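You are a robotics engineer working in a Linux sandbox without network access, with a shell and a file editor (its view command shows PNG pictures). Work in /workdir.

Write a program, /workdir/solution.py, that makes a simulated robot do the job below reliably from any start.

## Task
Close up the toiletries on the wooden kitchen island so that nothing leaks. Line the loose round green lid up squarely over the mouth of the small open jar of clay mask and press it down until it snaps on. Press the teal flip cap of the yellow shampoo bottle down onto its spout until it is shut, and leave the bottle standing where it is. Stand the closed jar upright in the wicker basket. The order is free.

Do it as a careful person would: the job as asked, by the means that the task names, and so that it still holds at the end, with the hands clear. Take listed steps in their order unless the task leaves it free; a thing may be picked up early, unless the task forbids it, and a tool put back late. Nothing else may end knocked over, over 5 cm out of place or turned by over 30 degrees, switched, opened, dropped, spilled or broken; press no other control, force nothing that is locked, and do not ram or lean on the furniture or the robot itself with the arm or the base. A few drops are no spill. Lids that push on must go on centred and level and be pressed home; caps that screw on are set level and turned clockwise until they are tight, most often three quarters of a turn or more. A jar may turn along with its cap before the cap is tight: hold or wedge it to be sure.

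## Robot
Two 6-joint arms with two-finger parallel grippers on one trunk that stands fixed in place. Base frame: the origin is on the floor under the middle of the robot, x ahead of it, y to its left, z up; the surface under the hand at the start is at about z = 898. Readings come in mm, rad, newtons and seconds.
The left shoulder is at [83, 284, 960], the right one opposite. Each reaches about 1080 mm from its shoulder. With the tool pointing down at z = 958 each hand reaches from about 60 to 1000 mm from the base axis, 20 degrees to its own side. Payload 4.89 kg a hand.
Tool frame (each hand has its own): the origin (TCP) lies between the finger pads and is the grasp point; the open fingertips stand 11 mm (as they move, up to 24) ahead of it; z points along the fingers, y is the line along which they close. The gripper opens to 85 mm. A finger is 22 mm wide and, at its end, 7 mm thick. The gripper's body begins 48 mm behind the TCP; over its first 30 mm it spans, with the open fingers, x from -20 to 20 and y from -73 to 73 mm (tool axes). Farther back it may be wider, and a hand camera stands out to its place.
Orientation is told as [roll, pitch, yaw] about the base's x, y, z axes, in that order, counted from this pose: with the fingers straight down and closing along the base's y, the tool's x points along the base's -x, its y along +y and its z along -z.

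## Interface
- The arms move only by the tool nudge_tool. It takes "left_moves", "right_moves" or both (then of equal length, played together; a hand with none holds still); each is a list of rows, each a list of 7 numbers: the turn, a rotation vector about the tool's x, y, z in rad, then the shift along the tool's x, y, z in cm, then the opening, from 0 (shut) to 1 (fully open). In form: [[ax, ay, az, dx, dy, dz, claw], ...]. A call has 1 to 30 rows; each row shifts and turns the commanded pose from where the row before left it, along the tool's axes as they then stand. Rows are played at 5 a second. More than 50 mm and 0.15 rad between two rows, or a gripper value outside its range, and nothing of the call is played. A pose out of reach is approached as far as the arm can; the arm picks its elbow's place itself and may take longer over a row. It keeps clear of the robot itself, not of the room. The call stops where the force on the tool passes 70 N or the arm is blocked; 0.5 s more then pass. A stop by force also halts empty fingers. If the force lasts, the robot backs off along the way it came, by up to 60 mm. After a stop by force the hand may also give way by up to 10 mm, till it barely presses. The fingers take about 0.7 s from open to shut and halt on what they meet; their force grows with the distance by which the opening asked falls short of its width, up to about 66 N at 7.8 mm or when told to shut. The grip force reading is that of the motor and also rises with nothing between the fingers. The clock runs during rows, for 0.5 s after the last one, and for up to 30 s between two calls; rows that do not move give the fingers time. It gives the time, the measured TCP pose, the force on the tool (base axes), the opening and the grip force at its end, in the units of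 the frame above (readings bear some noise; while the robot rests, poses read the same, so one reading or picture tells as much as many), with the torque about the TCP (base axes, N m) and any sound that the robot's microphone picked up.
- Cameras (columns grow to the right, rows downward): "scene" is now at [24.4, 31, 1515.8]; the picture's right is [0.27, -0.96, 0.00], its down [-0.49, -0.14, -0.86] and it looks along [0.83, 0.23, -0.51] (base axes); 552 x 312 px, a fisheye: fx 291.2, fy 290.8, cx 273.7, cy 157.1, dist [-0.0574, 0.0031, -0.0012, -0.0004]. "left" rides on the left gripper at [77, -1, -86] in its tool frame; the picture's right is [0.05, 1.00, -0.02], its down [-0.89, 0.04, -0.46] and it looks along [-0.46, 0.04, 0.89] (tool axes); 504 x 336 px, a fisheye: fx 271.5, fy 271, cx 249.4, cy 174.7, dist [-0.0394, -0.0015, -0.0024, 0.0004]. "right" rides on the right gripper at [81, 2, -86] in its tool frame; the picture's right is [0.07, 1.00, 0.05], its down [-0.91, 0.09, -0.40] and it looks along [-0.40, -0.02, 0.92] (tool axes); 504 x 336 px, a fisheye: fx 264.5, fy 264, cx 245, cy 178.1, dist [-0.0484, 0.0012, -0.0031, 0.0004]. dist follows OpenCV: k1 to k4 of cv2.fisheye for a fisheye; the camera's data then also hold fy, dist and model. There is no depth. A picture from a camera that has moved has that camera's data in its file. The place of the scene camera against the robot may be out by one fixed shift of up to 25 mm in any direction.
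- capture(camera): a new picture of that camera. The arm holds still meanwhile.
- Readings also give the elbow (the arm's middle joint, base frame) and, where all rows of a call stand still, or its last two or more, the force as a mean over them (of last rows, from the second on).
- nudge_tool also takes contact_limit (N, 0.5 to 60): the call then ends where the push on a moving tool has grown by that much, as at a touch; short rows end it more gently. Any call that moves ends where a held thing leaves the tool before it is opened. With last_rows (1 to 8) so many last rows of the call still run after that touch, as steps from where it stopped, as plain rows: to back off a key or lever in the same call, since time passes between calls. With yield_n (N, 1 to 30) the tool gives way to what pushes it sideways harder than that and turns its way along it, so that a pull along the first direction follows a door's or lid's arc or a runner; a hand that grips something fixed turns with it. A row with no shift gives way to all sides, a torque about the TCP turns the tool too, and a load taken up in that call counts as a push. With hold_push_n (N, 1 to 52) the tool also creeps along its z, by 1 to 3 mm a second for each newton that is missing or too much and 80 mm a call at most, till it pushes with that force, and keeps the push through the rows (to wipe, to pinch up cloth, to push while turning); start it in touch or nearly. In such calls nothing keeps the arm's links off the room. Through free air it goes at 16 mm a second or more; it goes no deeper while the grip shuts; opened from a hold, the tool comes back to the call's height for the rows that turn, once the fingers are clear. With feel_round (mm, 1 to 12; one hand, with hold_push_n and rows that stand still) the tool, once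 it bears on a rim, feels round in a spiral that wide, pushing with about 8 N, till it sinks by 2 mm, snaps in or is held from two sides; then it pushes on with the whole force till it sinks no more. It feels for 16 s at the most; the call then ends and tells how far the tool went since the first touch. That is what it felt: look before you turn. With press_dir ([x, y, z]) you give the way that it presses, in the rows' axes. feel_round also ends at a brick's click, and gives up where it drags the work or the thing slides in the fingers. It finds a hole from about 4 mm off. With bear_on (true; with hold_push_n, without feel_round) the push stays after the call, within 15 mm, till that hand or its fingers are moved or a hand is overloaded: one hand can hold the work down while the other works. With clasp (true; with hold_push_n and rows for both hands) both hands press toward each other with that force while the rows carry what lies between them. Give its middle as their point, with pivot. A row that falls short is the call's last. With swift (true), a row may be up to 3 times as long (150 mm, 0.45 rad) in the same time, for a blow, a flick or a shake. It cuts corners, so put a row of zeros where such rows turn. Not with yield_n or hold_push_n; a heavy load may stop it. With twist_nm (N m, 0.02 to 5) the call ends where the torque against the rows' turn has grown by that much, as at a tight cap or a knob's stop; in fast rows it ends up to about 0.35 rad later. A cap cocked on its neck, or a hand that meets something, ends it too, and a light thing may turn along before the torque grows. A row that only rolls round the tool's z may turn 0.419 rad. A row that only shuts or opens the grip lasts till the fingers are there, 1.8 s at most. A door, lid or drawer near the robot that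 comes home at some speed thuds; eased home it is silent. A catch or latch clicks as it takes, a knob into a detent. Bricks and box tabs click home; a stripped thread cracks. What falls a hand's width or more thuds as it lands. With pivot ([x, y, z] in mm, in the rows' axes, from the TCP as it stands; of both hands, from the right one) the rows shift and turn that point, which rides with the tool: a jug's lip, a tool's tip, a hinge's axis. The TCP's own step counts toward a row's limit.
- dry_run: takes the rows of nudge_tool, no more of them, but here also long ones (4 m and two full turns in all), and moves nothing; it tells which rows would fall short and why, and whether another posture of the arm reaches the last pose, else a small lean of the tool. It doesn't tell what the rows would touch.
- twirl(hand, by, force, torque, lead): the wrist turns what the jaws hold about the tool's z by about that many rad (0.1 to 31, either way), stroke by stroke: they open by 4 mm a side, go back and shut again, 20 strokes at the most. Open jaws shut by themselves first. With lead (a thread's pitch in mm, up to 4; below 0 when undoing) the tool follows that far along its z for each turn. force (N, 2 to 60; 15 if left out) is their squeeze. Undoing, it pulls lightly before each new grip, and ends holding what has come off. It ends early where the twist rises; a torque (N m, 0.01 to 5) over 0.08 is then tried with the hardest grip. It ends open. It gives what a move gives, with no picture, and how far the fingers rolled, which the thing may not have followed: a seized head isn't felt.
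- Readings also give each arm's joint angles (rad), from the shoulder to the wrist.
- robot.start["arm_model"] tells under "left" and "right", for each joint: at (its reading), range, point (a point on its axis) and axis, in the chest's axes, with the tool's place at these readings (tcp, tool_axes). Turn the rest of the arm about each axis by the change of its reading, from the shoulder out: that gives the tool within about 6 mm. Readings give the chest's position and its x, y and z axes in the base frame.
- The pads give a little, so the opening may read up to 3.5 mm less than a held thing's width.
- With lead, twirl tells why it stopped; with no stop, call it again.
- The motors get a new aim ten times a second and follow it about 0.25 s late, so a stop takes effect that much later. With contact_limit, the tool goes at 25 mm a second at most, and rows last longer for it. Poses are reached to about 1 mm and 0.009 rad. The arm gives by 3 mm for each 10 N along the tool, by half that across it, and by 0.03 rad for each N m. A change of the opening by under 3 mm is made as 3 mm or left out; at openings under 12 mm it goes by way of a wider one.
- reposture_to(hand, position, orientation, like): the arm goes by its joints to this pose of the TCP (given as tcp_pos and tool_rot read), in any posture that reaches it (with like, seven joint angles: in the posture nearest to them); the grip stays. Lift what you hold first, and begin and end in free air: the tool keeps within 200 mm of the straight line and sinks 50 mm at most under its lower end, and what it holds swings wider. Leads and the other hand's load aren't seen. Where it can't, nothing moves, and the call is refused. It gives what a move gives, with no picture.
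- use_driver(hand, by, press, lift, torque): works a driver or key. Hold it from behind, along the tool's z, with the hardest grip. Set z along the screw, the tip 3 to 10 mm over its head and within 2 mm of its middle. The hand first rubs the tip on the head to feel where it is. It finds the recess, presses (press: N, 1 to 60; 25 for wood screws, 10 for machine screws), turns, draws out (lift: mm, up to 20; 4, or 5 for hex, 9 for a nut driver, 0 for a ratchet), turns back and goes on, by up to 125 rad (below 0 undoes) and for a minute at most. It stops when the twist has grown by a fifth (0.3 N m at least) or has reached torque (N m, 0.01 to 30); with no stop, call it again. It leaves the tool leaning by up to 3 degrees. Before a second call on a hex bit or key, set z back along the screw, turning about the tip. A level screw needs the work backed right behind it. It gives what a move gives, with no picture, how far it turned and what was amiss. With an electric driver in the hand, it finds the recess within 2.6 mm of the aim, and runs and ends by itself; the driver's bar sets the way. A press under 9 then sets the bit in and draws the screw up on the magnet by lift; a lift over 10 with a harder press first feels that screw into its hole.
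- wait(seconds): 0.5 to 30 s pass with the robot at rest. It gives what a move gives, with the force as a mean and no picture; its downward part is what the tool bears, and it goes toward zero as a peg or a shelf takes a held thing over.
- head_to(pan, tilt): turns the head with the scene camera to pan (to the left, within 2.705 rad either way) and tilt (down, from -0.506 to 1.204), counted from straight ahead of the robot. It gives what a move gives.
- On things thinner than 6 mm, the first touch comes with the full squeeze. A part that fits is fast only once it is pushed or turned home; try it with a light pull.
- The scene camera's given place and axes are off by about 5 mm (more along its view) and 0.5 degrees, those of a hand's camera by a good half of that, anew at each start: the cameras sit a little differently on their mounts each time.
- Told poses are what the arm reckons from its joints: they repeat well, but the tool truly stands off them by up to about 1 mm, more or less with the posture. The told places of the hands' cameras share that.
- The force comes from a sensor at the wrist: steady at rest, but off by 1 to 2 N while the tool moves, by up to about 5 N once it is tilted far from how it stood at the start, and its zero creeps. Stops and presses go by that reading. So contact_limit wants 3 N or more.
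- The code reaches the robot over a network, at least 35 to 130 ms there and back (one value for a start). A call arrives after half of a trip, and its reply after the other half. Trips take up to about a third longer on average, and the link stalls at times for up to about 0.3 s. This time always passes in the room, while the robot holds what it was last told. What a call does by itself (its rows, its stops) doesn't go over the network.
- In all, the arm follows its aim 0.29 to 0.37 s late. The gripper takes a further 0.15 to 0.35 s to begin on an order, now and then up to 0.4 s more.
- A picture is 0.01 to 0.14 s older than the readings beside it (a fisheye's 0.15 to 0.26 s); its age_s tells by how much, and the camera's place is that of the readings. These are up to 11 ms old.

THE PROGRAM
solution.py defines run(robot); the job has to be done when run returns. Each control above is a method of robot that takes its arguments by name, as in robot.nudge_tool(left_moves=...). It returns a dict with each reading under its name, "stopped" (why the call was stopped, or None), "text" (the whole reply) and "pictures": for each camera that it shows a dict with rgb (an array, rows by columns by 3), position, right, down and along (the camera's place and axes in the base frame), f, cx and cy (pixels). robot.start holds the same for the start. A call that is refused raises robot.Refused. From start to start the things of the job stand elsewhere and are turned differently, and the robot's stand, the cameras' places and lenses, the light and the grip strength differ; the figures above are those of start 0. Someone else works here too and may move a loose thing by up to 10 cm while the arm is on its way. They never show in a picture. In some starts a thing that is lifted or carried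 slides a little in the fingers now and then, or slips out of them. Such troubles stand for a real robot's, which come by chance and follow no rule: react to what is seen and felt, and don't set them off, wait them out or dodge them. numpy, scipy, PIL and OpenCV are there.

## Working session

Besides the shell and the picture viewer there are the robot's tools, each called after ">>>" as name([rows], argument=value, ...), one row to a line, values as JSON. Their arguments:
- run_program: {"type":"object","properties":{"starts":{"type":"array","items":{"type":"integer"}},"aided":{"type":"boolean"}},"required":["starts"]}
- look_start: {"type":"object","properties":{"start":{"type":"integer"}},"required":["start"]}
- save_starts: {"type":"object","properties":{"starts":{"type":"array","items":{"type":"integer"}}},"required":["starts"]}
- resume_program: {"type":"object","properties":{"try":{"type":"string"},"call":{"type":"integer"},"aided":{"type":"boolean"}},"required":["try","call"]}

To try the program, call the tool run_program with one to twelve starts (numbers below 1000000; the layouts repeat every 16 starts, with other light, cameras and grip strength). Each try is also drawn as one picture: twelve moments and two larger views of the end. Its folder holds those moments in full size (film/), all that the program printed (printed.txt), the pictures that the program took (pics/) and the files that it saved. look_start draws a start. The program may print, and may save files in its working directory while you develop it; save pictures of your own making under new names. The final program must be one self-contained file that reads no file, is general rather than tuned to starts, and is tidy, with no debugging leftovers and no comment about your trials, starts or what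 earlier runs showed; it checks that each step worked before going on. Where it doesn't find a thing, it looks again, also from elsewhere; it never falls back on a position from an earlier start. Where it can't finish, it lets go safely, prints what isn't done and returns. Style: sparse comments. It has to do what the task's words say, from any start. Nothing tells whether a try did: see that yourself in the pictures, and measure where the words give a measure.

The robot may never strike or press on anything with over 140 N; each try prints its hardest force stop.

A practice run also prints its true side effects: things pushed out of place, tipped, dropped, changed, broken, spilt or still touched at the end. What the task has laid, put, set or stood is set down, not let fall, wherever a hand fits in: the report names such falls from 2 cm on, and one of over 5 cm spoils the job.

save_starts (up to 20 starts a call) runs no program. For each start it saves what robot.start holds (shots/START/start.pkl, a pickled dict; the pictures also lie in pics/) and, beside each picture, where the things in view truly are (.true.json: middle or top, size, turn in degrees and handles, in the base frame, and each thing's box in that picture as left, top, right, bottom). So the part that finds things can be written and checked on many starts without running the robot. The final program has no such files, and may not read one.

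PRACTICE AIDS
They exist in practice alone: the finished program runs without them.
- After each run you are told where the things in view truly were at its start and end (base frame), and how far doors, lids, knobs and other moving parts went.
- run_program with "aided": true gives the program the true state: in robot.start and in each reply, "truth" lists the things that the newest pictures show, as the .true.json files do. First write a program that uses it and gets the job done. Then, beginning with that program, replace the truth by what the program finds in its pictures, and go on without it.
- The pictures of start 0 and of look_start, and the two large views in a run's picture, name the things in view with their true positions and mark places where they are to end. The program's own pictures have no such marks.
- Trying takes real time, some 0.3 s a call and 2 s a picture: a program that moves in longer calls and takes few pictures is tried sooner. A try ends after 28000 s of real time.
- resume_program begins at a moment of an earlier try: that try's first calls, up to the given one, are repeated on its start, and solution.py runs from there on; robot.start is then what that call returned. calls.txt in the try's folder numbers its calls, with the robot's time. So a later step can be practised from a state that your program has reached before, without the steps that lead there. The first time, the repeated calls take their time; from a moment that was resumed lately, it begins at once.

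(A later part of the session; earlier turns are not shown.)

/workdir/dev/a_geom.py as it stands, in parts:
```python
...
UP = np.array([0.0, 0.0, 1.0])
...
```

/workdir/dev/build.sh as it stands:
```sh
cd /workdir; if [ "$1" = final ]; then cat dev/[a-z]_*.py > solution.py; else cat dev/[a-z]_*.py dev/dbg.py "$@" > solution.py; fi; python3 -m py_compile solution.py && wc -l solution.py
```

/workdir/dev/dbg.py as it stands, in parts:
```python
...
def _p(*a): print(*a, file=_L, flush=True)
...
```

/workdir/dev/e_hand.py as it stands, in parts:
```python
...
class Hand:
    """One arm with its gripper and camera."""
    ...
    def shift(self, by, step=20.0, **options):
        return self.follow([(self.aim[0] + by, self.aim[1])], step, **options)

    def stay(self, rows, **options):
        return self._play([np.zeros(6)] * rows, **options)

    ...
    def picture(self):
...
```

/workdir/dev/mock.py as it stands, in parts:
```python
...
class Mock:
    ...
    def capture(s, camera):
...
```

```bash
cd /workdir && cat dev/d_find.py; cat dev/dbg.py dev/x4.py dev/synth.py dev/ed.py dev/tr.sh; cat /tmp/am.py
```

```text
# ---------------------------------------------------------------- finding and measuring the things

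def greenness(rgb):
    return (rgb[..., 1] - np.maximum(rgb[..., 0], rgb[..., 2])) / (rgb[..., 1] + 20)


def tealness(rgb):
    red, green, blue = np.moveaxis(rgb, -1, 0)
    return (np.minimum(green, blue) - red - np.maximum(blue - green, 0)) / (green + 25)


def sector_means(image, step, inner, outer):
    """For every cell, the image's means over the eight sectors of a ring round it."""
    x, y = np.indices([2 * math.ceil(outer / step) + 1] * 2) * step - math.ceil(outer / step) * step
    ring = (np.hypot(x, y) >= inner) & (np.hypot(x, y) <= outer)
    kernels = [ring & (np.cos(np.arctan2(y, x) - k * math.pi / 4) > 0.9) for k in range(8)]
    return np.array([cv2.filter2D(image, -1, (kernel / kernel.sum()).astype(np.float32)) for kernel in kernels])


def lid_likeness(green, step):
    label, ring, outside = (sector_means(green, step, *band) for band in ((4, 17), (26, 33), (43, 50)))
    return (ring - np.maximum(label, outside)).min(0)


def underside_likeness(green, step):
    middle, ring, outside = (sector_means(green, step, *band) for band in ((4, 17), (26, 33), (43, 50)))
    return (np.minimum(middle, ring) - np.maximum(outside, 0.12)).min(0)


def jar_likeness(green, step):
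    middle, clay, outside = (sector_means(green, step, *band) for band in ((3, 12), (12, 22), (41, 48)))
    tint = clay.mean(0)
    contrast = np.sort(np.minimum(clay, middle) - outside, axis=0)[1]
    return (contrast - abs(tint - middle.mean(0)) - np.ptp(clay, axis=0) / 2
            - 2 * np.maximum(tint - 0.2, 0) - 2 * np.maximum(-tint, 0))


def likely_places(views, likeness, middle, reach):
    """Places at the height of `middle` that look like the thing in all the views: (likeness, place), best first."""
    step = 3.0
    grid = level_grid(middle - reach - 50, middle + reach + 50, step, middle[2])
    scores = []
    for view in views:
        green, shown = view.sample(greenness(view.smooth), grid)
        green[~shown] = np.median(green[shown]) if shown.any() else 0
        scores.append(likeness(green, step) * (flat_distance(grid, middle) < reach))
    score = np.min(scores, axis=0)
    peaks = (score == ndimage.maximum_filter(score, 21)) & (score > 0.02)
    return [(score[peaks][i], grid[peaks][i].astype(float)) for i in np.argsort(-score[peaks])[:4]]


def outline(view, solids, common):
    """Points that bound convex solids in a view, or their `common` part: weights on the corners, outward normals."""
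    pixels = [view.project(solid) for solid in solids]
    hulls = [cv2.convexHull(corners.astype(np.float32), returnPoints=False)[:, 0] for corners in pixels]
    every, first, weights, normals = np.eye(sum(map(len, solids))), 0, [], []
    for corners, hull in zip(pixels, hulls):
        following = np.roll(hull, -1)
        sides = corners[following] - corners[hull]
        ends = np.cumsum([0, *np.linalg.norm(sides, axis=1)])
        share, side = np.modf(np.interp((np.arange(48) + 0.5) / 48 * ends[-1], ends, np.arange(len(ends))))
        share, side = share[:, None], side.astype(int)
        keep, outward = np.ones(48, bool), unit(sides[side] @ [[0, -1], [1, 0]])
        points = corners[hull[side]] + share * sides[side] + outward * (0 if common else 3)
        for other, other_hull in zip(pixels, hulls):
            if other is not corners:
                inside = np.array([cv2.pointPolygonTest(other[other_hull].astype(np.float32), tuple(point), True)
                                   for point in points])
                keep &= inside >= 0 if common else inside < -2.9
        weights.append(((1 - share) * every[first + hull[side]] + share * every[first + following[side]])[keep])
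        normals.append(outward[keep])
        first += len(corners)
    return np.concatenate(weights), np.concatenate(normals)


def nearest_edges(view, feature, pixels, normals, reach):
    """How far along each normal the feature falls most steeply, how steeply, and whether that place shows."""
    offsets = np.arange(-reach - 1.5, reach + 1.6, 0.25)
    lines = pixels[:, None] + offsets[:, None] * normals[:, None]
    values = ndimage.gaussian_filter1d(feature(read_pixels(view.smooth, lines)), 2, axis=1)
    clear = read_pixels(view.clear, lines) > 0.99
    falls = (values[:, :-12] - values[:, 12:]) * clear[:, :-12] * clear[:, 12:]
    best = np.argmax(falls * (1 - 0.3 * (offsets[6:-6] / reach) ** 4), axis=1)
    steepness = falls[np.arange(len(best)), best] * (best > 0) * (best < falls.shape[1] - 1)
    return offsets[6:-6][best], steepness, clear[:, len(offsets) // 2]


def fit(shape, guess, spread, views, reaches):
    """Adjust a shape's parameters to the edges within `reaches` mm: parameters, and the share of edges that agree."""
    guess, spread, steps = np.array(guess, float), np.array(spread, float), np.zeros(len(guess))
    for reach in reaches:
        edges, shown = [], 0
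        for part, (solids, feature, common) in enumerate(shape(guess + steps * spread)):
            for view in views:
                weights, normals = outline(view, solids, common)
                if not len(weights):
                    continue
                pixels = view.project(weights @ np.concatenate(solids))
                scale = view.focal[0] / np.linalg.norm(solids[0][0] - view.origin)
                offsets, steepness, clear = nearest_edges(view, feature, pixels, normals, max(2, round(reach * scale)))
                found = steepness > 5
                shown += (clear | found).sum()
                edges.append((part, view, weights[found], normals[found], ((pixels * normals).sum(1) + offsets)[found]))

        def misses(trial):
            parts = [np.concatenate(solids) for solids, _, _ in shape(guess + trial * spread)]
            return np.concatenate([(view.project(weights @ parts[part]) * normals).sum(1) - seen
                                   for part, view, weights, normals, seen in edges] + [[]])

        def residuals(trial):
            miss = misses(trial)
            return np.concatenate([miss / (1 + (2 * miss / reach) ** 2) ** 0.35, trial])

        steps = optimize.least_squares(residuals, steps, max_nfev=12).x
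    return guess + steps * spread, (abs(misses(steps)) < 1.2).sum() / max(shown, 20 * len(views))


def pad_shape(shift):
    """The dark pads of the open fingers, in the tool frame."""
    return [([np.array(list(itertools.product((-10.5, 10.5), (side * 42.6, side * 44.5), (10, -26.65)))) + shift],
             lambda rgb: -rgb[..., 0], False) for side in (-1, 1)]


def lid_shape(p):
    """Parameters: the middle of the top, its slopes along x and y, and a scale."""
    axes = p[5] * turn([p[4], -p[3], 0])
    top, skirt, label = (p[:3] + circle(-UP * depth, radius, 96) @ axes.T
                         for depth, radius in ((0, LID_RADIUS), (LID_HEIGHT, LID_RADIUS - 0.7), (0, LABEL_RADIUS)))
    return [([np.concatenate([top, skirt])], lambda rgb: rgb @ (-1.5, 1, 0), False),
            ([label], lambda rgb: rgb @ (1.5, -1, 0), False)]


def jar_shape(p):
    """Parameters: the middle of the mouth, the depth of the clay, and a scale."""
    rim, foot, mouth, clay = (p[:3] + p[4] * circle(-UP * depth, JAR_RADIUS - less, 96)
                              for depth, less in ((0, 0), (JAR_HEIGHT - 3.4, 1.5), (0, 1.5), (p[3], 2.3)))
    return [([np.concatenate([rim, foot])], lambda rgb: rgb @ (-0.5, 0, 1), False),
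            ([mouth, clay], lambda rgb: rgb @ (-1, 1.6, -1), True)]


def tumbled_ring(p, depth, radius):
    """A ring round a thing that has tumbled, at this depth under the top of its lid.

    Parameters: the place just over where it can be gripped, the heading and the tilt of its axis, and its length.
    """
    middle = p[:3] - UP * (p[5] - LID_HEIGHT / 2 if p[4] > 2.3 else LID_HEIGHT / 2)
    return middle + circle(UP * (LID_HEIGHT / 2 - depth), radius, 48) @ turn(heading(p[3] - math.pi / 2) * p[4])


def tumbled_shape(p):
    parts = [((0, LID_RADIUS), (LID_HEIGHT, LID_RADIUS)), ((4, JAR_RADIUS), (p[5], JAR_RADIUS - 1.5))]
    return [([np.concatenate([tumbled_ring(p, *ring) for ring in part]) for part in parts],
             lambda rgb: 100 * np.minimum(rgb[..., 2] / (rgb[..., 0] + 20), 1) + 60 * greenness(rgb), False)]


def swing(cap, points):
    """Where points of the shut flap, given from the deck's middle, lie with the flap as it is."""
    hinge = heading(cap[3]) * HINGE_BACK + UP * HINGE_HEIGHT
    return cap[:3] + cap[5] * (hinge + (points - hinge) @ turn(heading(cap[3] + math.pi / 2) * max(cap[4], 0)).T)


def cap_shape(p):
    """Parameters: the middle of the deck, the way to the hinge, how far the flap is open, and a scale."""
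    collar = np.concatenate([circle(UP * z, CAP_RADIUS, 48) for z in (0, -15)])
    flap = np.concatenate([circle(UP * z, CAP_RADIUS, 48) for z in (HINGE_HEIGHT, FLAP_TOP)])
    tab = np.array(list(itertools.product((-19, -23.7), (-6.5, 6.5), (HINGE_HEIGHT, 5.5)))) @ turn(-UP * p[3])
    solids = [p[:3] + p[5] * collar, swing(p, flap), swing(p, tab)]
    return [(solids, lambda rgb: 120 * tealness(rgb), False)]


def measure_lid(views, top, scale=1.0, freedom=0.001, tilt=0.001):
    """The lid's parameters, if it shows about there; `freedom` is that of the scale."""
    lid, agreed = fit(lid_shape, [*top, 0, 0, scale], [15, 15, 15, tilt, tilt, freedom], views, (9.0, 6.0, 3.0, 1.5))
    return lid if agreed > 0.7 and abs(lid[2] - top[2]) < 25 else None


def measure_jar(views, mouth, scale=1.0, freedom=0.001):
    jar, agreed = fit(jar_shape, [*mouth, CLAY_DEPTH, scale], [15, 15, 4, 1, freedom], views, (7.0, 4.0, 2.0, 1.5))
    return jar if agreed > 0.6 and abs(jar[2] - mouth[2]) < 25 else None


def measure_tumbled(views, guess):
    """How well a tumbled thing shows about there, by its outline and its green lid, and its parameters if it does."""
    thing, agreed = fit(tumbled_shape, guess, [15, 15, 3, 0.3, 0.001, 0.001], views, (12.0, 7.0, 4.0, 2.0))
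    greens = [view.sample(greenness(view.smooth), tumbled_ring(thing, 4, LID_RADIUS - 1))[0] for view in views]
    score = agreed + np.mean(np.array(greens) > 0.08) / 2
    return (score, thing) if score > 0.8 else (0, None)


def teal_patch(view, about, reach):
    near = np.zeros(view.clear.shape, np.uint8)
    ring = np.concatenate([circle(about + UP * z, reach + 60, 24) for z in (-25, 55)])
    cv2.fillConvexPoly(near, cv2.convexHull(view.project(ring).astype(np.int32)), 1)
    teal = tealness(view.smooth) * near
    teal = teal > max(TEAL / 2, np.sort(teal, axis=None)[-100] / 4)
    return largest_blob(ndimage.binary_dilation(teal, iterations=8)) & ndimage.binary_closing(teal, iterations=3)


def cap_patch(view, cap):
    patch = np.zeros(view.clear.shape, np.uint8)
    for solid in cap_shape(cap)[0][0]:
        cv2.fillConvexPoly(patch, cv2.convexHull(view.project(solid).round().astype(np.int32)), 1)
    return patch > 0


def overlap(view, patch, cap):
    drawn = cap_patch(view, cap)
    return view.clear[drawn & patch].sum() / max(view.clear[drawn | patch].sum(), 100)


def measure_flap(view, cap):
    """Measure a cap whose place is known and whose flap may have come over since."""
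    patch = teal_patch(view, cap[:3], 20)
    fits = [fit(cap_shape, [*cap[:4], angle, cap[5]], [10, 10, 0.5, 0.01, 0.4, 0.001], [view], (7.0, 4.0, 2.0))[0]
            for angle in np.arange(0.1, 2.7, 0.35)]
    seen = max(fits, key=lambda seen: overlap(view, patch, seen) - 0.1 * max(seen[4] - cap[4] - 0.1, 0))
    seen[4] = np.clip(seen[4], 0, 2.62)
    return seen if overlap(view, patch, seen) > 0.6 else None


def find_lid(views, about, reach):
    for likeness, place in likely_places(views, lid_likeness, about, reach):
        lid = measure_lid(views, place)
        if lid is not None:
            return likeness, lid
    return 0, None


def find_jar(views, about, reach):
    for likeness, place in likely_places(views, jar_likeness, about - UP * CLAY_DEPTH / 2, reach):
        jar = measure_jar(views, at_height(place, about[2]))
        if jar is not None:
            return likeness, jar
    return 0, None


def find_upturned_lid(pairs, level):
    finds = [measure_tumbled(pair.views, [*place, 0, math.pi, LID_HEIGHT]) for pair in pairs for _, place
             in likely_places(pair.views, underside_likeness, at_height(pair.eye, level + LID_HEIGHT), 330)]
    return max(finds, key=lambda find: find[0], default=(0, None))[1]


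def find_fallen_jar(pairs, terrain):
    """Try the closed jar, either way up and on its side, against every hump of about its height in the map."""
    humps, count = ndimage.label(ndimage.binary_opening(abs(terrain.heights - 62) < 24, iterations=2))
    finds = []
    for hump in range(count):
        place = terrain.grid[humps == hump + 1].mean(0)
        guesses = [[*place + UP * CLOSED_HEIGHT, 0, tilt, CLOSED_HEIGHT] for tilt in (0, math.pi)]
        guesses += [[*place + UP * 40 + heading(way) * 21, way, ON_ITS_SIDE, CLOSED_HEIGHT] for way in YAWS[::3]]
        for pair in sorted(pairs, key=lambda pair: flat_distance(pair.eye, place))[:3]:
            finds += [measure_tumbled(pair.views, guess) for guess in guesses]
    return max(finds, key=lambda find: find[0], default=(0, None))[1]


def find_cap(views, about, reach):
    """Try the turns and openings of the cap against the teal patch near that place, then measure the best."""
    patches = [teal_patch(view, about, reach) for view in views]

    def middle(patch):
        moments = cv2.moments(patch.astype(np.uint8))
        return views[0].on_level(np.array([moments["m10"], moments["m01"]]) / max(moments["m00"], 1), about[2])

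    def likeness(cap):
        return np.mean([overlap(view, patch, cap) for view, patch in zip(views, patches)])

    seen, trials = middle(patches[0]), []
    for way, angle in itertools.product(YAWS, (0.1, 0.5, 0.9, 1.3, 1.7, 2.0, 2.3, 2.6)):
        trials.append(np.array([*seen, way, angle, 1.0]))
        trials[-1][:3] += seen - middle(cap_patch(views[0], trials[-1]))
    cap = max((fit(cap_shape, trial, [10, 10, 3, 0.2, 0.4, 0.001], views, (7.0, 4.0, 2.0))[0]
               for trial in sorted(trials, key=likeness)[-8:]), key=likeness)
    return cap if likeness(cap) > 0.6 else None


def teal_places(pairs, level):
    """Teal things at about the cap's height, the likeliest first."""
    points = np.concatenate([pair.points[tealness(pair.colours) > TEAL] for pair in pairs])
    points, places = points[abs(points[:, 2] - level - DECK_HEIGHT - 10) < 45][::5], []
    while len(points) > 10 and len(places) < 3:
        near = flat_distance(points[::1 + len(points) // 300, None], points) < 45
        place = np.median(points[near[near.sum(1).argmax()]], axis=0)
        places.append(at_height(place, level + DECK_HEIGHT))
        points = points[flat_distance(points, place) > 80]
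    return places


def shows_wicker(view, place):
    """Whether the ground round this place has the strong grain of a weave."""
    shade = np.log(view.smooth[..., 1] + 10)
    ground = np.array([circle(place, radius, 60) for radius in range(50, 90, 4)])
    grain, shown = view.sample(abs(shade - cv2.GaussianBlur(shade, (0, 0), 3)), ground)
    return (grain[shown] > 0.027).sum() > shown.sum() / 2


def find_basket(terrain):
    """For each cell of the map, how far it lies inside the basket's walls; None without such walls."""
    tall = (terrain.heights > 70).astype(np.float32)
    x, y = (np.indices((65, 65)) - 32) * terrain.CELL

    def inset(x, y, yaw, scale):
        cos, sin = math.cos(yaw), math.sin(yaw)
        return np.minimum(scale * BASKET[0] / 2 - abs(x * cos + y * sin),
                          scale * BASKET[1] / 2 - abs(y * cos - x * sin))

    trials = []
    for shape in itertools.product(np.arange(60) * math.pi / 60, (0.92, 0.96, 1.0, 1.04, 1.08)):
        depth = inset(x, y, *shape)
        walls, floor = abs(depth) < 6, depth > 30
        score = cv2.filter2D(tall, -1, walls / walls.sum() - floor / floor.sum(), borderType=cv2.BORDER_CONSTANT)
        trials.append((score.max(), score.argmax(), shape))
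    score, cell, shape = max(trials)
    x, y, _ = np.moveaxis(terrain.grid - terrain.grid.reshape(-1, 3)[cell], -1, 0)
    return inset(x, y, *shape) if score > 0.5 else None




import pickle as _pk, time as _time, traceback as _tb
np.set_printoptions(precision=1, suppress=True, linewidth=200)
_L = open('trace.txt', 'w')
def _p(*a): print(*a, file=_L, flush=True)
_N = {'lid': 'lid', 'jar': 'clay mask jar', 'bot': 'junior shampoo bottle', 'flap': 'junior shampoo bottle flip lid'}
class Rec:
    def __init__(s, robot):
        s._r = robot; s.start = robot.start; s.Refused = robot.Refused; s.log = []; s.last = dict(robot.start); s.truth = {}; s._note(robot.start); s.n = 0
    def _note(s, r):
        for x in r.get('truth') or []: s.truth[x['name']] = x
    def __getattr__(s, name):
        def call(**kw):
            r = getattr(s._r, name)(**kw); s._note(r); s.n += 1
            if 'left_tcp_pos' in r: s.last = r
            if name == 'capture':
                s.log.append((kw['camera'], r, s.last)); T = {x['name']: x for x in r.get('truth') or []}
                _p(s.n, 'pic', len(s.log) - 2, *[f"{k}{T[n]['centre']} t{T[n].get('tilt', T[n].get('now'))}" for k, n in _N.items() if n in T])
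            if name == 'nudge_tool':
                h = 'left' if 'left_moves' in kw else 'right'
                _p(s.n, f"t{r['clock']:.0f}", h[0], len(kw[h + '_moves']), {k: v for k, v in kw.items() if 'moves' not in k} or '', np.array(r[h + '_tcp_pos']), 'F', np.array(r[h + '_force']), 'w', r[h + '_grip_width'], round(r[h + '_grasp_force']), {k: v for k, v in r.items() if k not in s.start and k not in ('stopped', 'text') and 'mean' not in k and 'joints allow' not in k and 'stopped in' not in k} or '', (r['stopped'] or '').replace('the force on the tool changed by as much as was asked', 'touch').split('; the commanded')[0])
            return r
        return call
def _wrap(cls, name, show=lambda s, r: r):
    f = getattr(cls, name)
    def g(s, *a, **k):
        t = _time.process_time()
        try: r = f(s, *a, **k)
        except Exception as e: _p('  !!', name, e, '' if isinstance(e, Trouble) else _tb.format_exc()); raise
        _p('  >>', name, show(s, r), f'cpu {_time.process_time() - t:.1f}'); return r
    setattr(cls, name, g)
_cap = lambda s, r: None if r is None else (r[:3], np.degrees(r[3:5]), round(r[5], 3))
_wrap(Job, 'take_stock', lambda s, r: (round(s.level, 1), s.tops, s.teal, s.tumbled))
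_wrap(Job, 'sight', lambda s, r: (r if r is None else round(float(r), 1), s.tops, {k: round(float(v), 3) for k, v in s.scales.items()}))
_wrap(Job, 'look', lambda s, r: s.hold and (s.hold.top, np.degrees(s.hold.up), r.tool[0] + r.tool[1] @ s.hold.top))
_wrap(Job, 'best_hold', lambda s, r: r and (r.hand.name, r.name, r.lean, r.swing))
_wrap(Job, 'view_cap', _cap); _wrap(Job, 'fold_flap'); _wrap(Job, 'press_flap')
_mf = measure_flap
def measure_flap(*a):
    r = _mf(*a); _p('  >> recheck_cap', _cap(0, r)); return r
_wrap(Planner, 'begin', lambda s, r: (r[0].name, r[1][0][:, 2] * 10, r[1][0][:, 0] * 10, r[1][1:]))
for _n in ('survey', 'shut_cap', 'close_jar', 'put_lid_on', 'press_lid', 'stow_jar', 'turn_over', 'seat_lid', 'set_down', 'back_off', 'seek'): _wrap(Job, _n)
_wrap(Job, 'take', lambda s, r: None)
_run = run
def run(robot):
    robot = Rec(robot)
    try: _run(robot)
    finally: _pk.dump((robot.log, robot.truth, robot.start), open('log.pkl', 'wb'))


def _run(robot):
    R = dict(robot.start); R['arm_model'] = _AM; R['pictures'] = {h: robot.capture(camera=h)['pictures'][h] for h in ('right',)}
    heard = set(); hand = Hand(robot, 'right', R, heard); foot = np.array([624.2, -181, 897.0])
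    ax0 = hand.pose()[1]; yaw = math.atan2(-ax0[1, 0], -ax0[0, 0])
    for lean, low, past in _TRIALS:
        axes = tool_axes(yaw, lean)
        foot[:2] = robot.truth['clay mask jar']['centre'][:2]
        tcp = foot + UP * (low + 11 * abs(math.sin(lean))) - heading(yaw) * past - axes[:, 2] * fingertip(62)
        _p('** trial', lean, low, past)
        hand.follow([(tcp + UP * 70, axes)], 10); hand.follow([(tcp, axes)], 4, contact_limit=4)
        hand.grip(0.0); hand.stay(2); hand.picture()
        hand.grip(OPEN); hand.rise_to(tcp[2] + 70); hand.picture()
import sys
_a=sys.argv[1:]; sys.argv=sys.argv[:1]
exec(open('/workdir/dev/lay.py').read())
import multiprocessing as mp
if not os.path.exists('/tmp/lays.pkl'):
    L=[]
    for d in layouts():
        job,vs,T=offline(d); L.append((T,job.robot.start,job.planner.terrain))
    pickle.dump(L,open('/tmp/lays.pkl','wb'))
L=pickle.load(open('/tmp/lays.pkl','rb'))
B,J,K,D='junior shampoo bottle','clay mask jar','wicker basket','lid'
SIZES=[t['size'] for T,_,_ in L for n,t in T.items() if 'centre' in t and n not in (B,J,K,D,B+' flip lid')]
def foot(g,c,size,yaw):
    d=g[...,:2]-np.array(c[:2]); u=d@heading(yaw)[:2]; v=d@heading(yaw+math.pi/2)[:2]
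    if size[0]==size[1]: return np.hypot(u,v)-size[0]/2
    a,b=abs(u)-size[0]/2,abs(v)-size[1]/2
    return np.hypot(np.maximum(a,0),np.maximum(b,0))+np.minimum(np.maximum(a,b),0)
def make(seed):
    rng=np.random.default_rng(seed); T,st,ter=L[rng.integers(16)]; g=ter.grid; lev=ter.level
    def pick(n,j):
        U=L[rng.integers(16)][0]; R=turn(UP*math.radians(T[B]['yaw']-U[B]['yaw']))
        return R@np.array(U[n]['centre'])+[*rng.uniform(-j,j,2),0]
    isl=ndimage.binary_fill_holes(ndimage.binary_closing(np.isfinite(ter.heights),iterations=3))
    while True:
        things=[(pick(D,20),(70,70,9),0.),(pick(B,40),(76,44,195),math.radians(T[B]['yaw'])),(pick(J,50),(64,64,50),0.),(pick(K,30),(288,345,134),rng.uniform(0,6.3))]
        F=[foot(g,*t) for t in things]
        if all(np.maximum(a,b).min()>10 for a,b in itertools.combinations(F,2)): break
    for _ in range(rng.integers(1,4)):
        while True:
            t=(rng.choice(g[isl]),SIZES[rng.integers(len(SIZES))],rng.uniform(0,6.3)); f=foot(g,*t)
            if isl[f<0].all() and all(np.maximum(a,f).min()>18 for a in F): break
        things.append(t); F.append(f)
    h=np.where(isl,0.,np.nan)
    for i,(t,f) in enumerate(zip(things,F)):
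        if i in (0,2): continue
        h=np.where((f<6)&((f>-12)|(i!=3)),t[1][2]+3,h)
    cap=np.array([*things[1][0][:2],lev+194.5,things[1][2]+math.pi/2,math.radians(rng.uniform(100,150)),1])
    h=np.where(flat_distance(g,cap[:3]+heading(cap[3])*32)<24,235,h)
    r=_R(); r.start=st; job=Job(r); job.level=lev
    t=copy.copy(ter); t.heights=h; t.distances=None; t.inland=ndimage.distance_transform_edt(isl,8)*(h==0); job.planner.terrain=t
    job.basket=-F[3]; job.tops.update(lid=at_height(things[0][0],lev+8.8),jar=at_height(things[2][0],lev+50)); job.teal=[cap[:3]]
    return job,cap,things
def teleport(self,poses,*a,**k):
    tcp,axes=poses[-1]; self.aim=(tcp,axes)
    self.readings[self.name+'_tcp_pos']=tcp; self.readings[self.name+'_tool_rot']=Rotation.from_matrix(axes@TOOL_DOWN).as_euler('xyz')
Hand.follow=teleport; Job.recheck_cap=lambda *a:None
def one(seed):
    job,cap,things=make(seed); out=[]
    for h in job.hands: job.planner.park(h)
    try:
        for a in (cap[4],min(cap[4],1.85),1.6):
            cap[4]=a; h,ch=job.go_to_cap(cap,OPEN,lambda *c:FlapStroke(cap,*c).poses,YAWS[6::12],FlapStroke.HEAD_STARTS)
    except Trouble as e: out.append(f'flap {np.degrees(a):.0f} {e}')
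    try:
        back=heading(cap[3]); job.go_to_cap(cap,0.,lambda axes:pressing_poses(cap[:3]-15*back+UP*(FLAP_TOP+2),axes,18*back),YAWS)
    except Trouble as e: out.append(f'press {e}')
    def bring():
        places=job.free_places(CLOSED_HEIGHT); H=job.best_hold('jar',places)
        if H is None: out.append('no jar hold'); return
        job.tops['jar']=job.best_pose(H,places,True)[1]; out.append('(bring)')
    if not job.best_hold('lid',job.tops['jar'],at=('jar',)):
        bring()
        if not job.best_hold('lid',job.tops['jar'],at=('jar',)): out.append('no lid hold')
    job.tops.pop('lid'); job.covered=True
    inset=job.basket[::2,::2]; places=job.planner.terrain.grid[::2,::2][inset>68]+UP*(CLOSED_HEIGHT+3)
    how={"rise":175.0,"extra":np.maximum(110-inset[inset>68],0)/4}
    if not job.best_hold('jar',places,**how):
        bring()
        if not job.best_hold('jar',places,**how): out.append('no stow')
    return seed,out,[np.round(t[0][:2]) for t in things[:4]]
if _a and _a[0]=='run':
    with mp.Pool(2) as p:
        for s,o,w in p.imap(one,range(int(_a[1]),int(_a[2])) if len(_a)==3 else map(int,_a[1].split(','))):
            if o: print(s,o,*w,flush=True)
def sub(f, *pairs):
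    s=open(f).read()
    for a,b in pairs:
        assert s.count(a)==1,(f,a,s.count(a))
        s=s.replace(a,b)
    open(f,'w').write(s)
def between(f,a,b,new):
    s=open(f).read(); i=s.index(a); j=s.index(b,i) if b else len(s)
    open(f,'w').write(s[:i]+new+s[j:])
#!/bin/sh
# usage: tr.sh run_dir
sed -E "s/\"(left|right) joints allow a turn about the tool's z of\": \[[^]]*\],? ?//; s/'stopped in row[^}]*\}/}/; s/\{\}//; s/np\.float64//g; s/array//g; s/contact_limit/lim/; s/ cpu 0\.[0-9]//" /workdir/runs/$1/trace.txt

_AM = {'left': {'at': [0.37751, -0.196, 0.0, 1.31598, 1.12085, 1.57097, 0.37664], 'range': [[-2.96706, 2.96706], [-1.65806, 1.95477], [0.0, 0.0], [0.03491, 2.86234], [-1.15192, 4.76475], [-2.96706, 2.96706], [-3.05433, 3.05433]], 'point': [[60.0, 420.0, 0.0], [9.1, 291.7, 0.0], [9.1, 291.7, 0.0], [-19.5, 444.0, 416.9], [308.5, 313.9, 587.7], [261.7, 195.9, 587.7], [354.7, 159.0, 487.8]], 'axis': [[0.0, 0.0, -1.0], [0.3686, 0.9296, 0.0], [0.0, 0.0, 0.0], [0.3686, 0.9296, 0.0], [-0.3686, -0.9296, 0.0], [0.9296, -0.3686, 0.0009], [-0.0009, 0.0002, 1.0]], 'slides': [False, False, False, False, False, False, False], 'tcp': [354.9, 159.0, 345.7], 'tool_axes': [[-1.0, 0.0008, -0.0009], [0.0008, 1.0, -0.0002], [0.0009, -0.0002, -1.0]]}, 'right': {'at': [0.29095, -0.26407, 0.0, 1.29957, 1.03498, 1.5708, 0.29164], 'range': [[-2.96706, 2.96706], [-1.65806, 1.95477], [0.0, 0.0], [0.03491, 2.86234], [-1.15192, 4.76475], [-2.96706, 2.96706], [-3.05433, 3.05433]], 'point': [[60.0, -420.0, 0.0], [20.4, -287.8, 0.0], [20.4, -287.8, 0.0], [-48.2, -445.1, 410.3], [274.8, -348.4, 610.2], [238.3, -226.7, 610.2], [334.1, -198.0, 510.1]], 'axis': [[0.0, 0.0, 1.0], [-0.2869, 0.958, 0.0], [0.0, 0.0, 0.0], [-0.2869, 0.958, 0.0], [0.2869, -0.958, 0.0], [-0.958, -0.2869, 0.0006],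 [-0.0006, -0.0003, -1.0]], 'slides': [False, False, False, False, False, False, False], 'tcp': [334.0, -198.1, 368.1], 'tool_axes': [[-1.0, 0.0006, 0.0006], [0.0006, 1.0, -0.0003], [-0.0006, -0.0003, -1.0]]}}
_TRIALS = [(-0.8,3,0),(-0.7,2,0),(-0.6,2,0),(-0.6,2,-4),(-0.5,2,-2),(-0.4,2,0),(-0.4,2,-5),(-0.2,1,0),(0,2,0),(0,0.5,0)]
```

```bash
cd /workdir && sh dev/tr.sh 036_start234 | awk '/put_lid_on|seat_lid/{f=1} f' | cut -c1-220 | head -110
```

```text
  >> seat_lid True
131 t242 r 1  [ 624.4 -181.3  956.9] F [-0.9 -0.1  0.2] w 85.3 0  
132 t244 r 6  [ 624.4 -181.2 1042.2] F [ 0.  -0.4 -0.3] w 85.3 0  
  >> put_lid_on None cpu 1.2
  >> close_jar None cpu 1.2
  >> best_hold ('right', 'jar', -0.4, 0.0)
  >> best_hold ('right', 'jar', -0.4, 0.0)
133 t246 r 4  [ 624.1 -181.2 1055.4] F [ 0.3  0.1 -1.2] w 85.3 0  
135 pic 33 lid[624.0, -181.0, 945.0] t0 jar[624.0, -181.0, 921.0] t0 bot[925.0, 42.0, 994.0] t0 flap[925.0, 42.0, 1097.0] t-0.0
  >> look None
  >> sight (0.5, {'jar': ([ 624.4, -180.7,  948.1])}, {'lid': 0.997, 'jar': 1.003})
136 t251 r 14 {'lim': 8} [ 623.9 -180.9  986.7] F [ 0.3 -0.3  0.1] w 85.3 0  
138 pic 34 lid[624.0, -181.0, 945.0] t0 jar[624.0, -181.0, 921.0] t0 bot[925.0, 42.0, 994.0] t0 flap[925.0, 42.0, 1097.0] t-0.0
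  >> look None
  >> sight (0.2, {'jar': ([ 624.2, -180.9,  948. ])}, {'lid': 0.997, 'jar': 1.003})
  >> sight (0.2, {'jar': ([ 624.3, -180.7,  948.6])}, {'lid': 0.993, 'jar': 1.003})
139 t256 r 14 {'lim': 4} [ 623.9 -181.   944.9] F [ 0.3 -0.4 -1.3] w 85.3 0  
140 t259 r 1  [ 623.8 -181.2  945.2] F [-0.4 -0.1 -1. ] w 70.9 85  
141 t262 r 10  [ 623.7 -181.6 1054.6] F [ 0.2 -1.4 -0.9] w 70.6 82 {'heard': 'pop'} 
143 pic 35 lid[623.0, -182.0, 1057.0] t1 jar[624.0, -181.0, 921.0] t0 bot[925.0, 42.0, 994.0] t0 flap[925.0, 42.0, 1097.0] t-0.0
  >> look (([ 1.6,  0.1, -5.6]), ([ 23.2,   0.1, -52.4]), ([ 623.1, -181.9, 1060.4]))
  >> take None
144 t269 r 26  [ 956.7 -262.3 1123.2] F [-0.5 -0.9  0. ] w 69.8 81  
146 pic 36 lid[953.0, -264.0, 1130.0] t1 jar[624.0, -181.0, 921.0] t0 bot[925.0, 42.0, 994.0] t0 flap[925.0, 42.0, 1097.0] t-0.0
  >> look (([  1.2,   0.1, -11.3]), ([ 24.3,   0.2, -51.9]), ([ 953.7, -264.3, 1133.9]))
147 t277 r 30 {'lim': 6} [ 999.1 -256.2  983.8] F [-0.8 -0.3 -0.3] w 69.8 81  
148 t279 r 4 {'lim': 6} [1004.8 -255.1  964.8] F [-0.1 -0.3 -0.4] w 69.8 81  
150 pic 37 lid[1001.0, -257.0, 972.0] t1 jar[624.0, -181.0, 921.0] t0 bot[925.0, 42.0, 994.0] t0 flap[925.0, 42.0, 1097.0] t-0.0
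  >> look (([  1.2,  -0. , -11.2]), ([ 24.2,   0. , -52. ]), ([1001.6, -256.8,  975.5]))
151 t285 r 18 {'lim': 4} [1003.  -254.8  929.9] F [ 0.2 -0.9 -1.1] w 69.8 81  
  !! set_down the jar found nothing to stand on 
  !! stow_jar the jar found nothing to stand on 
152 t288 r 11  [1001.5 -254.6 1083.3] F [-0.1 -1.1 -0.2] w 69.8 82 {'right hand out of reach, approached as far as the arm can': 'row 11 (row 11: joint 3 at its end (1 is at the shoulder); short by 6.0 mm and 0.0 rad)'} 
153 t289 r 1  [1000.6 -254.5 1090.2] F [-0.7 -0.9 -0.9] w 69.8 81  
154 t295 r 27  [ 713.8   33.6 1051.4] F [-1.  -1.  -1.9] w 69.8 81  
156 pic 38 lid[712.0, 31.0, 1058.0] t1 jar[624.0, -181.0, 921.0] t0 bot[925.0, 42.0, 994.0] t0 flap[925.0, 42.0, 1097.0] t-0.0
  >> look (([  1.1,   0. , -11.1]), ([ 24.7,   0.1, -51.7]), ([ 711.9,   30.3, 1062. ]))
157 t301 r 19 {'lim': 6} [713.7  34.6 961.4] F [-0.2 -0.8 -0.3] w 69.8 82  
159 pic 39 lid[712.0, 32.0, 968.0] t0 jar[624.0, -181.0, 921.0] t0 bot[925.0, 42.0, 994.0] t0 flap[925.0, 42.0, 1097.0] t-0.0
  >> look (([  1.2,  -0.1, -11.2]), ([ 24.2,  -0. , -51.9]), ([711.7,  31.4, 972. ]))
160 t307 r 18 {'lim': 4} [713.8  35.1 926.6] F [-0.9 -0.3 -0.8] w 69.8 81  
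  !! set_down the jar found nothing to stand on 
161 t310 r 11  [ 586.3    3.3 1050.6] F [-0.4 -0.4 -1.1] w 69.8 82  
163 pic 40 lid[584.0, 0.0, 1058.0] t1 jar[624.0, -181.0, 921.0] t0 bot[925.0, 42.0, 994.0] t0 flap[925.0, 42.0, 1097.0] t-0.0
  >> look (([  1.2,  -0.1, -11.2]), ([ 24.4,  -0.1, -51.8]), ([ 584.5,    0.1, 1061.2]))
164 t316 r 19 {'lim': 6} [586.3   3.3 961.9] F [-1.2 -0.7 -0.5] w 69.8 81  
166 pic 41 lid[584.0, 0.0, 969.0] t0 jar[624.0, -181.0, 921.0] t0 bot[925.0, 42.0, 994.0] t0 flap[925.0, 42.0, 1097.0] t-0.0
  >> look (([  1.2,  -0. , -11.2]), ([ 24.3,   0.1, -51.9]), ([584.5,   0.1, 972.7]))
167 t322 r 18 {'lim': 4} [586.    3.6 926.8] F [-1.1 -0.5 -0.6] w 69.8 82  
  !! set_down the jar found nothing to stand on 
168 t325 r 10  [ 650.2  -92.9 1051.6] F [-0.8 -0.4 -1.1] w 69.8 82  
170 pic 42 lid[647.0, -95.0, 1058.0] t0 jar[624.0, -181.0, 921.0] t0 bot[925.0, 42.0, 994.0] t0 flap[925.0, 42.0, 1097.0] t-0.0
  >> look (([  1.1,  -0. , -11.3]), ([ 24.4,   0. , -51.8]), ([ 647.6,  -95.5, 1062.2]))
171 t331 r 19 {'lim': 6} [651.  -92.5 962.3] F [-1.1 -0.3 -0.3] w 69.8 82  
173 pic 43 lid[648.0, -95.0, 969.0] t0 jar[624.0, -181.0, 921.0] t0 bot[925.0, 42.0, 994.0] t0 flap[925.0, 42.0, 1097.0] t-0.0
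  >> look (([  1.1,   0. , -11.2]), ([ 24.5,  -0.1, -51.8]), ([648.3, -95.2, 973. ]))
174 t337 r 18 {'lim': 4} [651.2 -93.7 928.4] F [-0.3 -0.7 -0.4] w 69.8 82  
  !! set_down the jar found nothing to stand on 
175 t339 r 8 {'lim': 4} [651.3 -93.8 915.9] F [-0.7 -0.3  0.8] w 69.8 81  stopped in row 6 (right hand): touch
176 t340 r 1  [651.3 -93.8 915.9] F [-0.3 -0.1 -0.5] w 85.0 0  
177 t341 r 1  [651.3 -93.8 928.4] F [-0.1 -1.3 -1.8] w 85.0 0  
  >> back_off None cpu 1.5
178 t347 r 23  [ 329.7 -519.2 1340.1] F [-0.6 -0.8 -0.4] w 85.0 0  
179 t353 l 22  [ 561.   -45.9 1231.2] F [ 0.   1.  -0.5] w 85.3 0  
181 pic 44 lid[647.0, -99.0, 901.0] t0 jar[624.0, -181.0, 921.0] t0 bot[925.0, 42.0, 994.0] t0 flap[925.0, 42.0, 1097.0] t-0.0
182 t355 l 2  [ 504.9  -76.9 1231.4] F [-0.6  0.6 -0.6] w 85.3 0  
184 pic 45 lid[647.0, -99.0, 901.0] t0 jar[624.0, -181.0, 921.0] t0 flap[925.0, 42.0, 1097.0] t-0.0
185 t359 l 8  [ 697.5  149.  1231.9] F [-1.1  0.3 -0.9] w 85.3 0  
187 pic 46 lid[647.0, -99.0, 901.0] t0 jar[624.0, -181.0, 921.0] t0 bot[925.0, 42.0, 994.0] t0 flap[925.0, 42.0, 1097.0] t-0.0
188 t362 l 2  [ 652.1  104.4 1231.5] F [-1.   0.9 -0.7] w 85.3 0  
190 pic 47 lid[647.0, -99.0, 901.0] t0 jar[624.0, -181.0, 921.0] t0 bot[925.0, 42.0, 994.0] t0 flap[925.0, 42.0, 1097.0] t-0.0
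191 t366 l 7  [ 864.   188.  1231.7] F [-1.   0.3 -0.5] w 85.3 0  
193 pic 48 jar[624.0, -181.0, 921.0] t0 bot[925.0, 42.0, 994.0] t0 flap[925.0, 42.0, 1097.0] t-0.0
194 t368 l 2  [ 831.3  132.7 1231.8] F [-1.2  0.6 -0.7] w 85.3 0  
196 pic 49 lid[647.0, -99.0, 901.0] t0 jar[624.0, -181.0, 921.0] t0 bot[925.0, 42.0, 994.0] t0 flap[925.0, 42.0, 1097.0] t-0.0
197 t371 l 4  [ 851.7  -26.  1229.4] F [-0.7  0.9 -0.7] w 85.3 0  
199 pic 50 lid[647.0, -99.0, 901.0] t0 jar[624.0, -181.0, 921.0] t0 bot[925.0, 42.0, 994.0] t0 flap[925.0, 42.0, 1097.0] t-0.0
200 t374 l 2  [ 805.8  -69.8 1230.3] F [-1.1  0.7 -0.6] w 85.3 0  
202 pic 51 lid[647.0, -99.0, 901.0] t0 jar[624.0, -181.0, 921.0] t0 bot[925.0, 42.0, 994.0] t0 flap[925.0, 42.0, 1097.0] t-0.0
203 t383 l 28  [ 330.3  520.  1339.5] F [ 0.5 -0.3  0.6] w 85.3 0  
204 t387 r 14  [ 614.5 -211.8 1231.7] F [-0.4 -1.  -0.7] w 85.0 0  
206 pic 52 lid[647.0, -99.0, 901.0] t0 jar[624.0, -181.0, 921.0] t0 flap[925.0, 42.0, 1097.0] t-0.0
207 t389 r 2  [ 646.7 -266.6 1232.3] F [-0.6 -1.3 -0.3] w 85.0 0  
209 pic 53 lid[647.0, -99.0, 901.0] t0 jar[624.0, -181.0, 921.0] t0 flap[925.0, 42.0, 1097.0] t-0.0
210 t393 r 4  [ 648.4 -404.9 1231.5] F [ 0.1 -1.  -0.1] w 85.0 0  
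212 pic 54 lid[647.0, -99.0, 901.0] t0 jar[624.0, -181.0, 921.0] t0 flap[925.0, 42.0, 1097.0] t-0.0
213 t395 r 2  [ 664.4 -467.  1231.4] F [ 0.4 -0.3 -0.1] w 85.0 0  
215 pic 55 jar[624.0, -181.0, 921.0] t0 flap[925.0, 42.0, 1097.0] t-0.0
216 t399 r 5  [ 858.4 -425.3 1232.5] F [ 0.3 -1.4 -0.6] w 85.0 0  
218 pic 56 jar[624.0, -181.0, 921.0] t0 flap[925.0, 42.0, 1097.0] t-0.0
219 t401 r 2  [ 874.4 -487.  1232.3] F [-0.1 -0.9  0.4] w 85.0 0  
221 pic 57 jar[624.0, -181.0, 921.0] t0 flap[925.0, 42.0, 1097.0] t-0.0
222 t405 r 7  [ 929.4 -236.5 1238.9] F [ 0.4 -0.8  0.7] w 85.0 0  
224 pic 58 jar[624.0, -181.0, 921.0] t0 bot[925.0, 42.0, 994.0] t0 flap[925.0, 42.0, 1097.0] t-0.0
225 t407 r 2  [ 957.1 -294.9 1238.8] F [ 0.2 -0.4  0.4] w 85.0 0  
227 pic 59 jar[624.0, -181.0, 921.0] t0 bot[925.0, 42.0, 994.0] t0 flap[925.0, 42.0, 1097.0] t-0.0
  >> take_stock (900.0, {'jar': ([ 626.5, -180.9,  947.8]), 'lid': ([646.4, -96.5, 902.8])}, [([ 923.8,   44.1, 1094.5])], None) cpu 5.6
  >> survey None cpu 11.1
  >> best_hold ('right', 'lid', 0.0, 0.0)
  >> best_hold ('right', 'lid', 0.0, 0.0)
228 t419 r 13  [ 646.7  -96.  1020.9] F [-0.4 -0.2  0.5] w 85.0 0  
230 pic 60 lid[647.0, -99.0, 901.0] t0 jar[624.0, -181.0, 921.0] t0 bot[925.0, 42.0, 994.0] t0 flap[925.0, 42.0, 1097.0] t-0.0
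  >> look None
  >> sight (1.9, {'jar': ([ 626.5, -180.9,  947.8]), 'lid': ([646.7, -98.4, 905.3])}, {'lid': 0.993, 'jar': 1.003})
231 t424 r 14 {'lim': 8} [646.5 -97.  955.5] F [ 0.6 -0.4 -1.1] w 85.0 0  
233 pic 61 lid[647.0, -99.0, 901.0] t0 jar[624.0, -181.0, 921.0] t0 bot[925.0, 42.0, 994.0] t0 flap[925.0, 42.0, 1097.0] t-0.0
  >> look None
  >> sight (0.2, {'jar': ([ 626.5, -180.9,  947.8]), 'lid': ([646.8, -98.4, 905.3])}, {'lid': 0.993, 'jar': 1.003})
  >> sight (0.1, {'jar': ([ 626.5, -180.9,  947.8]), 'lid': ([646.8, -98.5, 905.1])}, {'lid': 0.994, 'jar': 1.003})
234 t431 r 30 {'lim': 4} [647.7 -98.8 907.4] F [-0.2 -0.7  0.6] w 85.0 0  stopped in row 28 (right hand): touch
```

```bash
cd /workdir && sh dev/tr.sh 036_start234 | grep -n "snap" | cut -c1-250; for d in runs/0*; do [ -f $d/trace.txt ] && grep -H "snap" $d/trace.txt | head -1 | sed -E 's/runs\/([0-9]+_start[0-9]+)\/trace.txt:/\1 /' | grep -oE "^[0-9]+_start[0-9]+|\{'[a-z_]+': [0-9.]+|F \[[^]]*\]" | tr '\n' ' '; echo; done | grep -v '^$' | awk '{split($1,a,"_"); if(!(a[2] in s)){s[a[2]]=1; print}}' | cut -c1-100
```

```text
129:130 t241 r 1 {'hold_push_n': 8, 'feel_round': 3, 'press_dir': [-0.006523739898886597, -0.0011084354847291863, 0.9999781058545735]} [ 624.4 -181.3  956.9] F [-0.4 -0.5  0.6] w 72.0 85 {'the right tool went since the first touch': [-0.2, -0.1, -0.7
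260:251 t460 r 1 {'hold_push_n': 8, 'feel_round': 3, 'press_dir': [-0.006842787062967593, -0.009818661774381022, 0.9999283825085415]} [ 624.  -180.7  957.1] F [0.3 0.7 0.4] w 71.6 84 {'the right tool went since the first touch': [0.0, 0.1, -0.7], 'he
377:359 t656 r 1 {'hold_push_n': 8, 'feel_round': 3, 'press_dir': [-0.007374581719676355, -5.266654894980506e-05, 0.9999728060155826]} [ 611.6 -189.2  957.2] F [-0.8 -0.3 -0.3] w 70.9 84 {'the right tool went since the first touch': [-0.1, -0.1, -0.8
012_start0 {'contact_limit': 20 F [-0.9  0.   2.3] 
012_start17 {'contact_limit': 46 F [-0.7 -0.1 46.1] 
012_start18 {'contact_limit': 20 F [0.7 0.  2.3] 
012_start19 {'contact_limit': 10 F [0.  0.7 1.8] 
012_start20 {'contact_limit': 20 F [1.3 0.2 1.1] 
012_start21 
012_start23 {'contact_limit': 46 F [-2.4  3.8 41.5] 
012_start24 {'contact_limit': 20 F [0.  0.5 2. ] 
012_start25 {'contact_limit': 20 F [-0.5 -0.5  1.6] 
012_start26 {'contact_limit': 20 F [ 0.3 -0.5  1.3] 
012_start28 {'contact_limit': 46 F [ 0.7 -0.1  3.4] 
012_start29 {'contact_limit': 46 F [-0.9  1.2  4. ] 
018_start32 {'contact_limit': 24.0 F [-0.3 -0.5  4. ] 
018_start33 {'contact_limit': 7.999999999999999 F [-0.2  0.4 -0.8] 
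018_start34 {'contact_limit': 23.400000000000002 F [-1.1 -0.6  2.9] 
018_start35 {'contact_limit': 24.0 F [-0.9 -0.2  3.2] 
018_start36 {'contact_limit': 35.4 F [-0.1  0.3  2.9] 
018_start37 {'contact_limit': 36.0 F [-0.7 -0.1  2.9] 
018_start38 {'contact_limit': 36.0 F [ 0.1 -1.2  3.6] 
018_start39 {'contact_limit': 24.0 F [-1.  -0.2  3.3] 
018_start42 {'contact_limit': 22.9 F [-1.7  0.1  4.1] 
018_start45 {'contact_limit': 48.0 F [-0.5  1.1  4.2] 
018_start46 {'contact_limit': 12.0 F [-0.9  0.2  2.7] 
018_start47 {'contact_limit': 8.0 F [-0.9 -0.1  0.9] 
021_start40 {'contact_limit': 36 F [-1.3  0.1  4.4] 
021_start41 {'contact_limit': 48 F [-0.2 -0.7  4.6] 
021_start43 {'contact_limit': 8 F [ 1.1 -0.7  1.4] 
021_start44 {'hold_push_n': 8 F [0.1 0.6 1.3] 
021_start48 {'contact_limit': 36 F [ 0.1 -0.4  4.6] 
021_start49 {'contact_limit': 24 F [ 0.1 -0.3  2.8] 
021_start50 {'contact_limit': 24 F [ 0.1 -0.3  3.1] 
021_start52 {'contact_limit': 8 F [-0.1 -0.2 -0.9] 
021_start63 {'contact_limit': 36 F [-0.4  0.3  2.9] 
022_start1 {'contact_limit': 24 F [0.3 1.1 2.5] 
022_start12 {'contact_limit': 36 F [-0.2  0.2  3.8] 
022_start13 {'contact_limit': 36 F [-0.4 -0.1  4.5] 
022_start15 {'contact_limit': 24 F [ 0.1 -0.6  2.4] 
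022_start7 {'contact_limit': 8 F [ 0.8 -0.4  1.7] 
023_start2 {'contact_limit': 36 F [-1.2 -1.6  2.4] 
023_start4 {'contact_limit': 24 F [0.4 0.  1.6] 
023_start9 {'contact_limit': 24 F [ 0.7 -0.3  2.1] 
024_start64 {'contact_limit': 8 F [0.  0.  1.2] 
024_start65 {'contact_limit': 36 F [0.  0.3 2.6] 
024_start66 {'contact_limit': 48 F [ 0.7 -0.3  5. ] 
024_start67 {'contact_limit': 24 F [0.1 0.1 3.9] 
024_start68 {'contact_limit': 8 F [ 0.3 -0.4  1.2] 
024_start69 {'contact_limit': 24 F [-1.3 -0.2  2.7] 
024_start70 {'hold_push_n': 8 F [-0.2  0.3  1.1] 
024_start71 {'contact_limit': 8 F [-0.6  0.4 -1.4] 
024_start72 {'contact_limit': 8 F [-0.6 -1.2  1.6] 
024_start73 {'contact_limit': 8 F [-0.3 -0.1  0.2] 
024_start74 {'contact_limit': 8 F [-0.3 -1.2  0.8] 
024_start75 {'contact_limit': 36 F [ 0.2 -1.1  3.7] 
029_start216 {'contact_limit': 48 F [-1.3 -0.3  5.2] 
035_start8 {'contact_limit': 36 F [-0.7  0.   5.8] 
036_start220 {'contact_limit': 48 F [ 0.9 -1.   3.6] 
036_start221 {'hold_push_n': 8 F [ 0.4 -0.6  1.6] 
036_start222 {'contact_limit': 48 F [-0.4 -0.3  7. ] 
036_start223 {'contact_limit': 8 F [-0.2  0.3 -0.8] 
036_start227 {'contact_limit': 24 F [1.5 0.1 4.1] 
036_start228 {'contact_limit': 8 F [0.3 0.2 0.3] 
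036_start229 {'contact_limit': 12 F [ 0.6 -0.2  1.4] 
036_start231 {'contact_limit': 24 F [-0.5 -0.1  2.6] 
036_start234 {'hold_push_n': 8 F [-0.4 -0.5  0.6] 
036_start235 {'contact_limit': 24 F [-0.1 -0.1  2.8] 
```

```bash
cd /workdir && sh dev/tr.sh 036_start234 | grep -B7 -A2 "'pop" | grep -v "pic\|look\|sight" | cut -c1-200; cat > dev/x5.py <<'EOF'


def _run(robot):
    R = dict(robot.start); R['arm_model'] = _AM; R['pictures'] = {h: robot.capture(camera=h)['pictures'][h] for h in ('right',)}
    heard = set(); hand = Hand(robot, 'right', R, heard); hand.opening = 0.0
    hand.stay(3)
    for _ in range(4):
        hand.shift(UP * 1.5, 0.5); hand.stay(3)
    for j in (2, 4, 6, 8, 12, 16, 24):
        _p('** jerk', j)
        hand.shift(UP * j, 50); hand.stay(3); hand.shift(-UP * j, 2)
    hand.picture()
EOF
sh dev/build.sh /tmp/am.py dev/x5.py
```

```text
136 t251 r 14 {'lim': 8} [ 623.9 -180.9  986.7] F [ 0.3 -0.3  0.1] w 85.3 0  
139 t256 r 14 {'lim': 4} [ 623.9 -181.   944.9] F [ 0.3 -0.4 -1.3] w 85.3 0  
140 t259 r 1  [ 623.8 -181.2  945.2] F [-0.4 -0.1 -1. ] w 70.9 85  
141 t262 r 10  [ 623.7 -181.6 1054.6] F [ 0.2 -1.4 -0.9] w 70.6 82 {'heard': 'pop'} 
--
257 t471 r 14 {'lim': 8} [ 624.  -181.3  987.5] F [-1.2 -0.4 -0.9] w 85.3 0  
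260 t476 r 14 {'lim': 4} [ 624.  -181.3  945.8] F [-1.2 -0.7 -0.9] w 85.3 0  
261 t478 r 1  [ 624.  -181.4  946.2] F [-1.  -0.4 -0.8] w 71.6 86  
262 t481 r 10  [ 623.8 -181.  1055.4] F [-0.6 -0.8 -1.6] w 71.6 85 {'heard': 'pop'} 
--
368 t672 r 15 {'lim': 4} [ 613.  -189.2  945.8] F [-0.6  0.3 -0.6] w 85.3 0  
369 t674 r 1  [ 613.4 -189.2  946. ] F [0.5 0.6 1.4] w 70.9 83  
370 t677 r 10  [ 613.1 -188.9 1055.8] F [-0.4  1.3 -3.6] w 70.9 83  
  >> take None
373 t685 r 29  [ 938.6 -248.9 1126.1] F [ 1.1 -1.1  0.3] w 70.6 81 {'heard': 'pop, thud'} 
1633 solution.py
```

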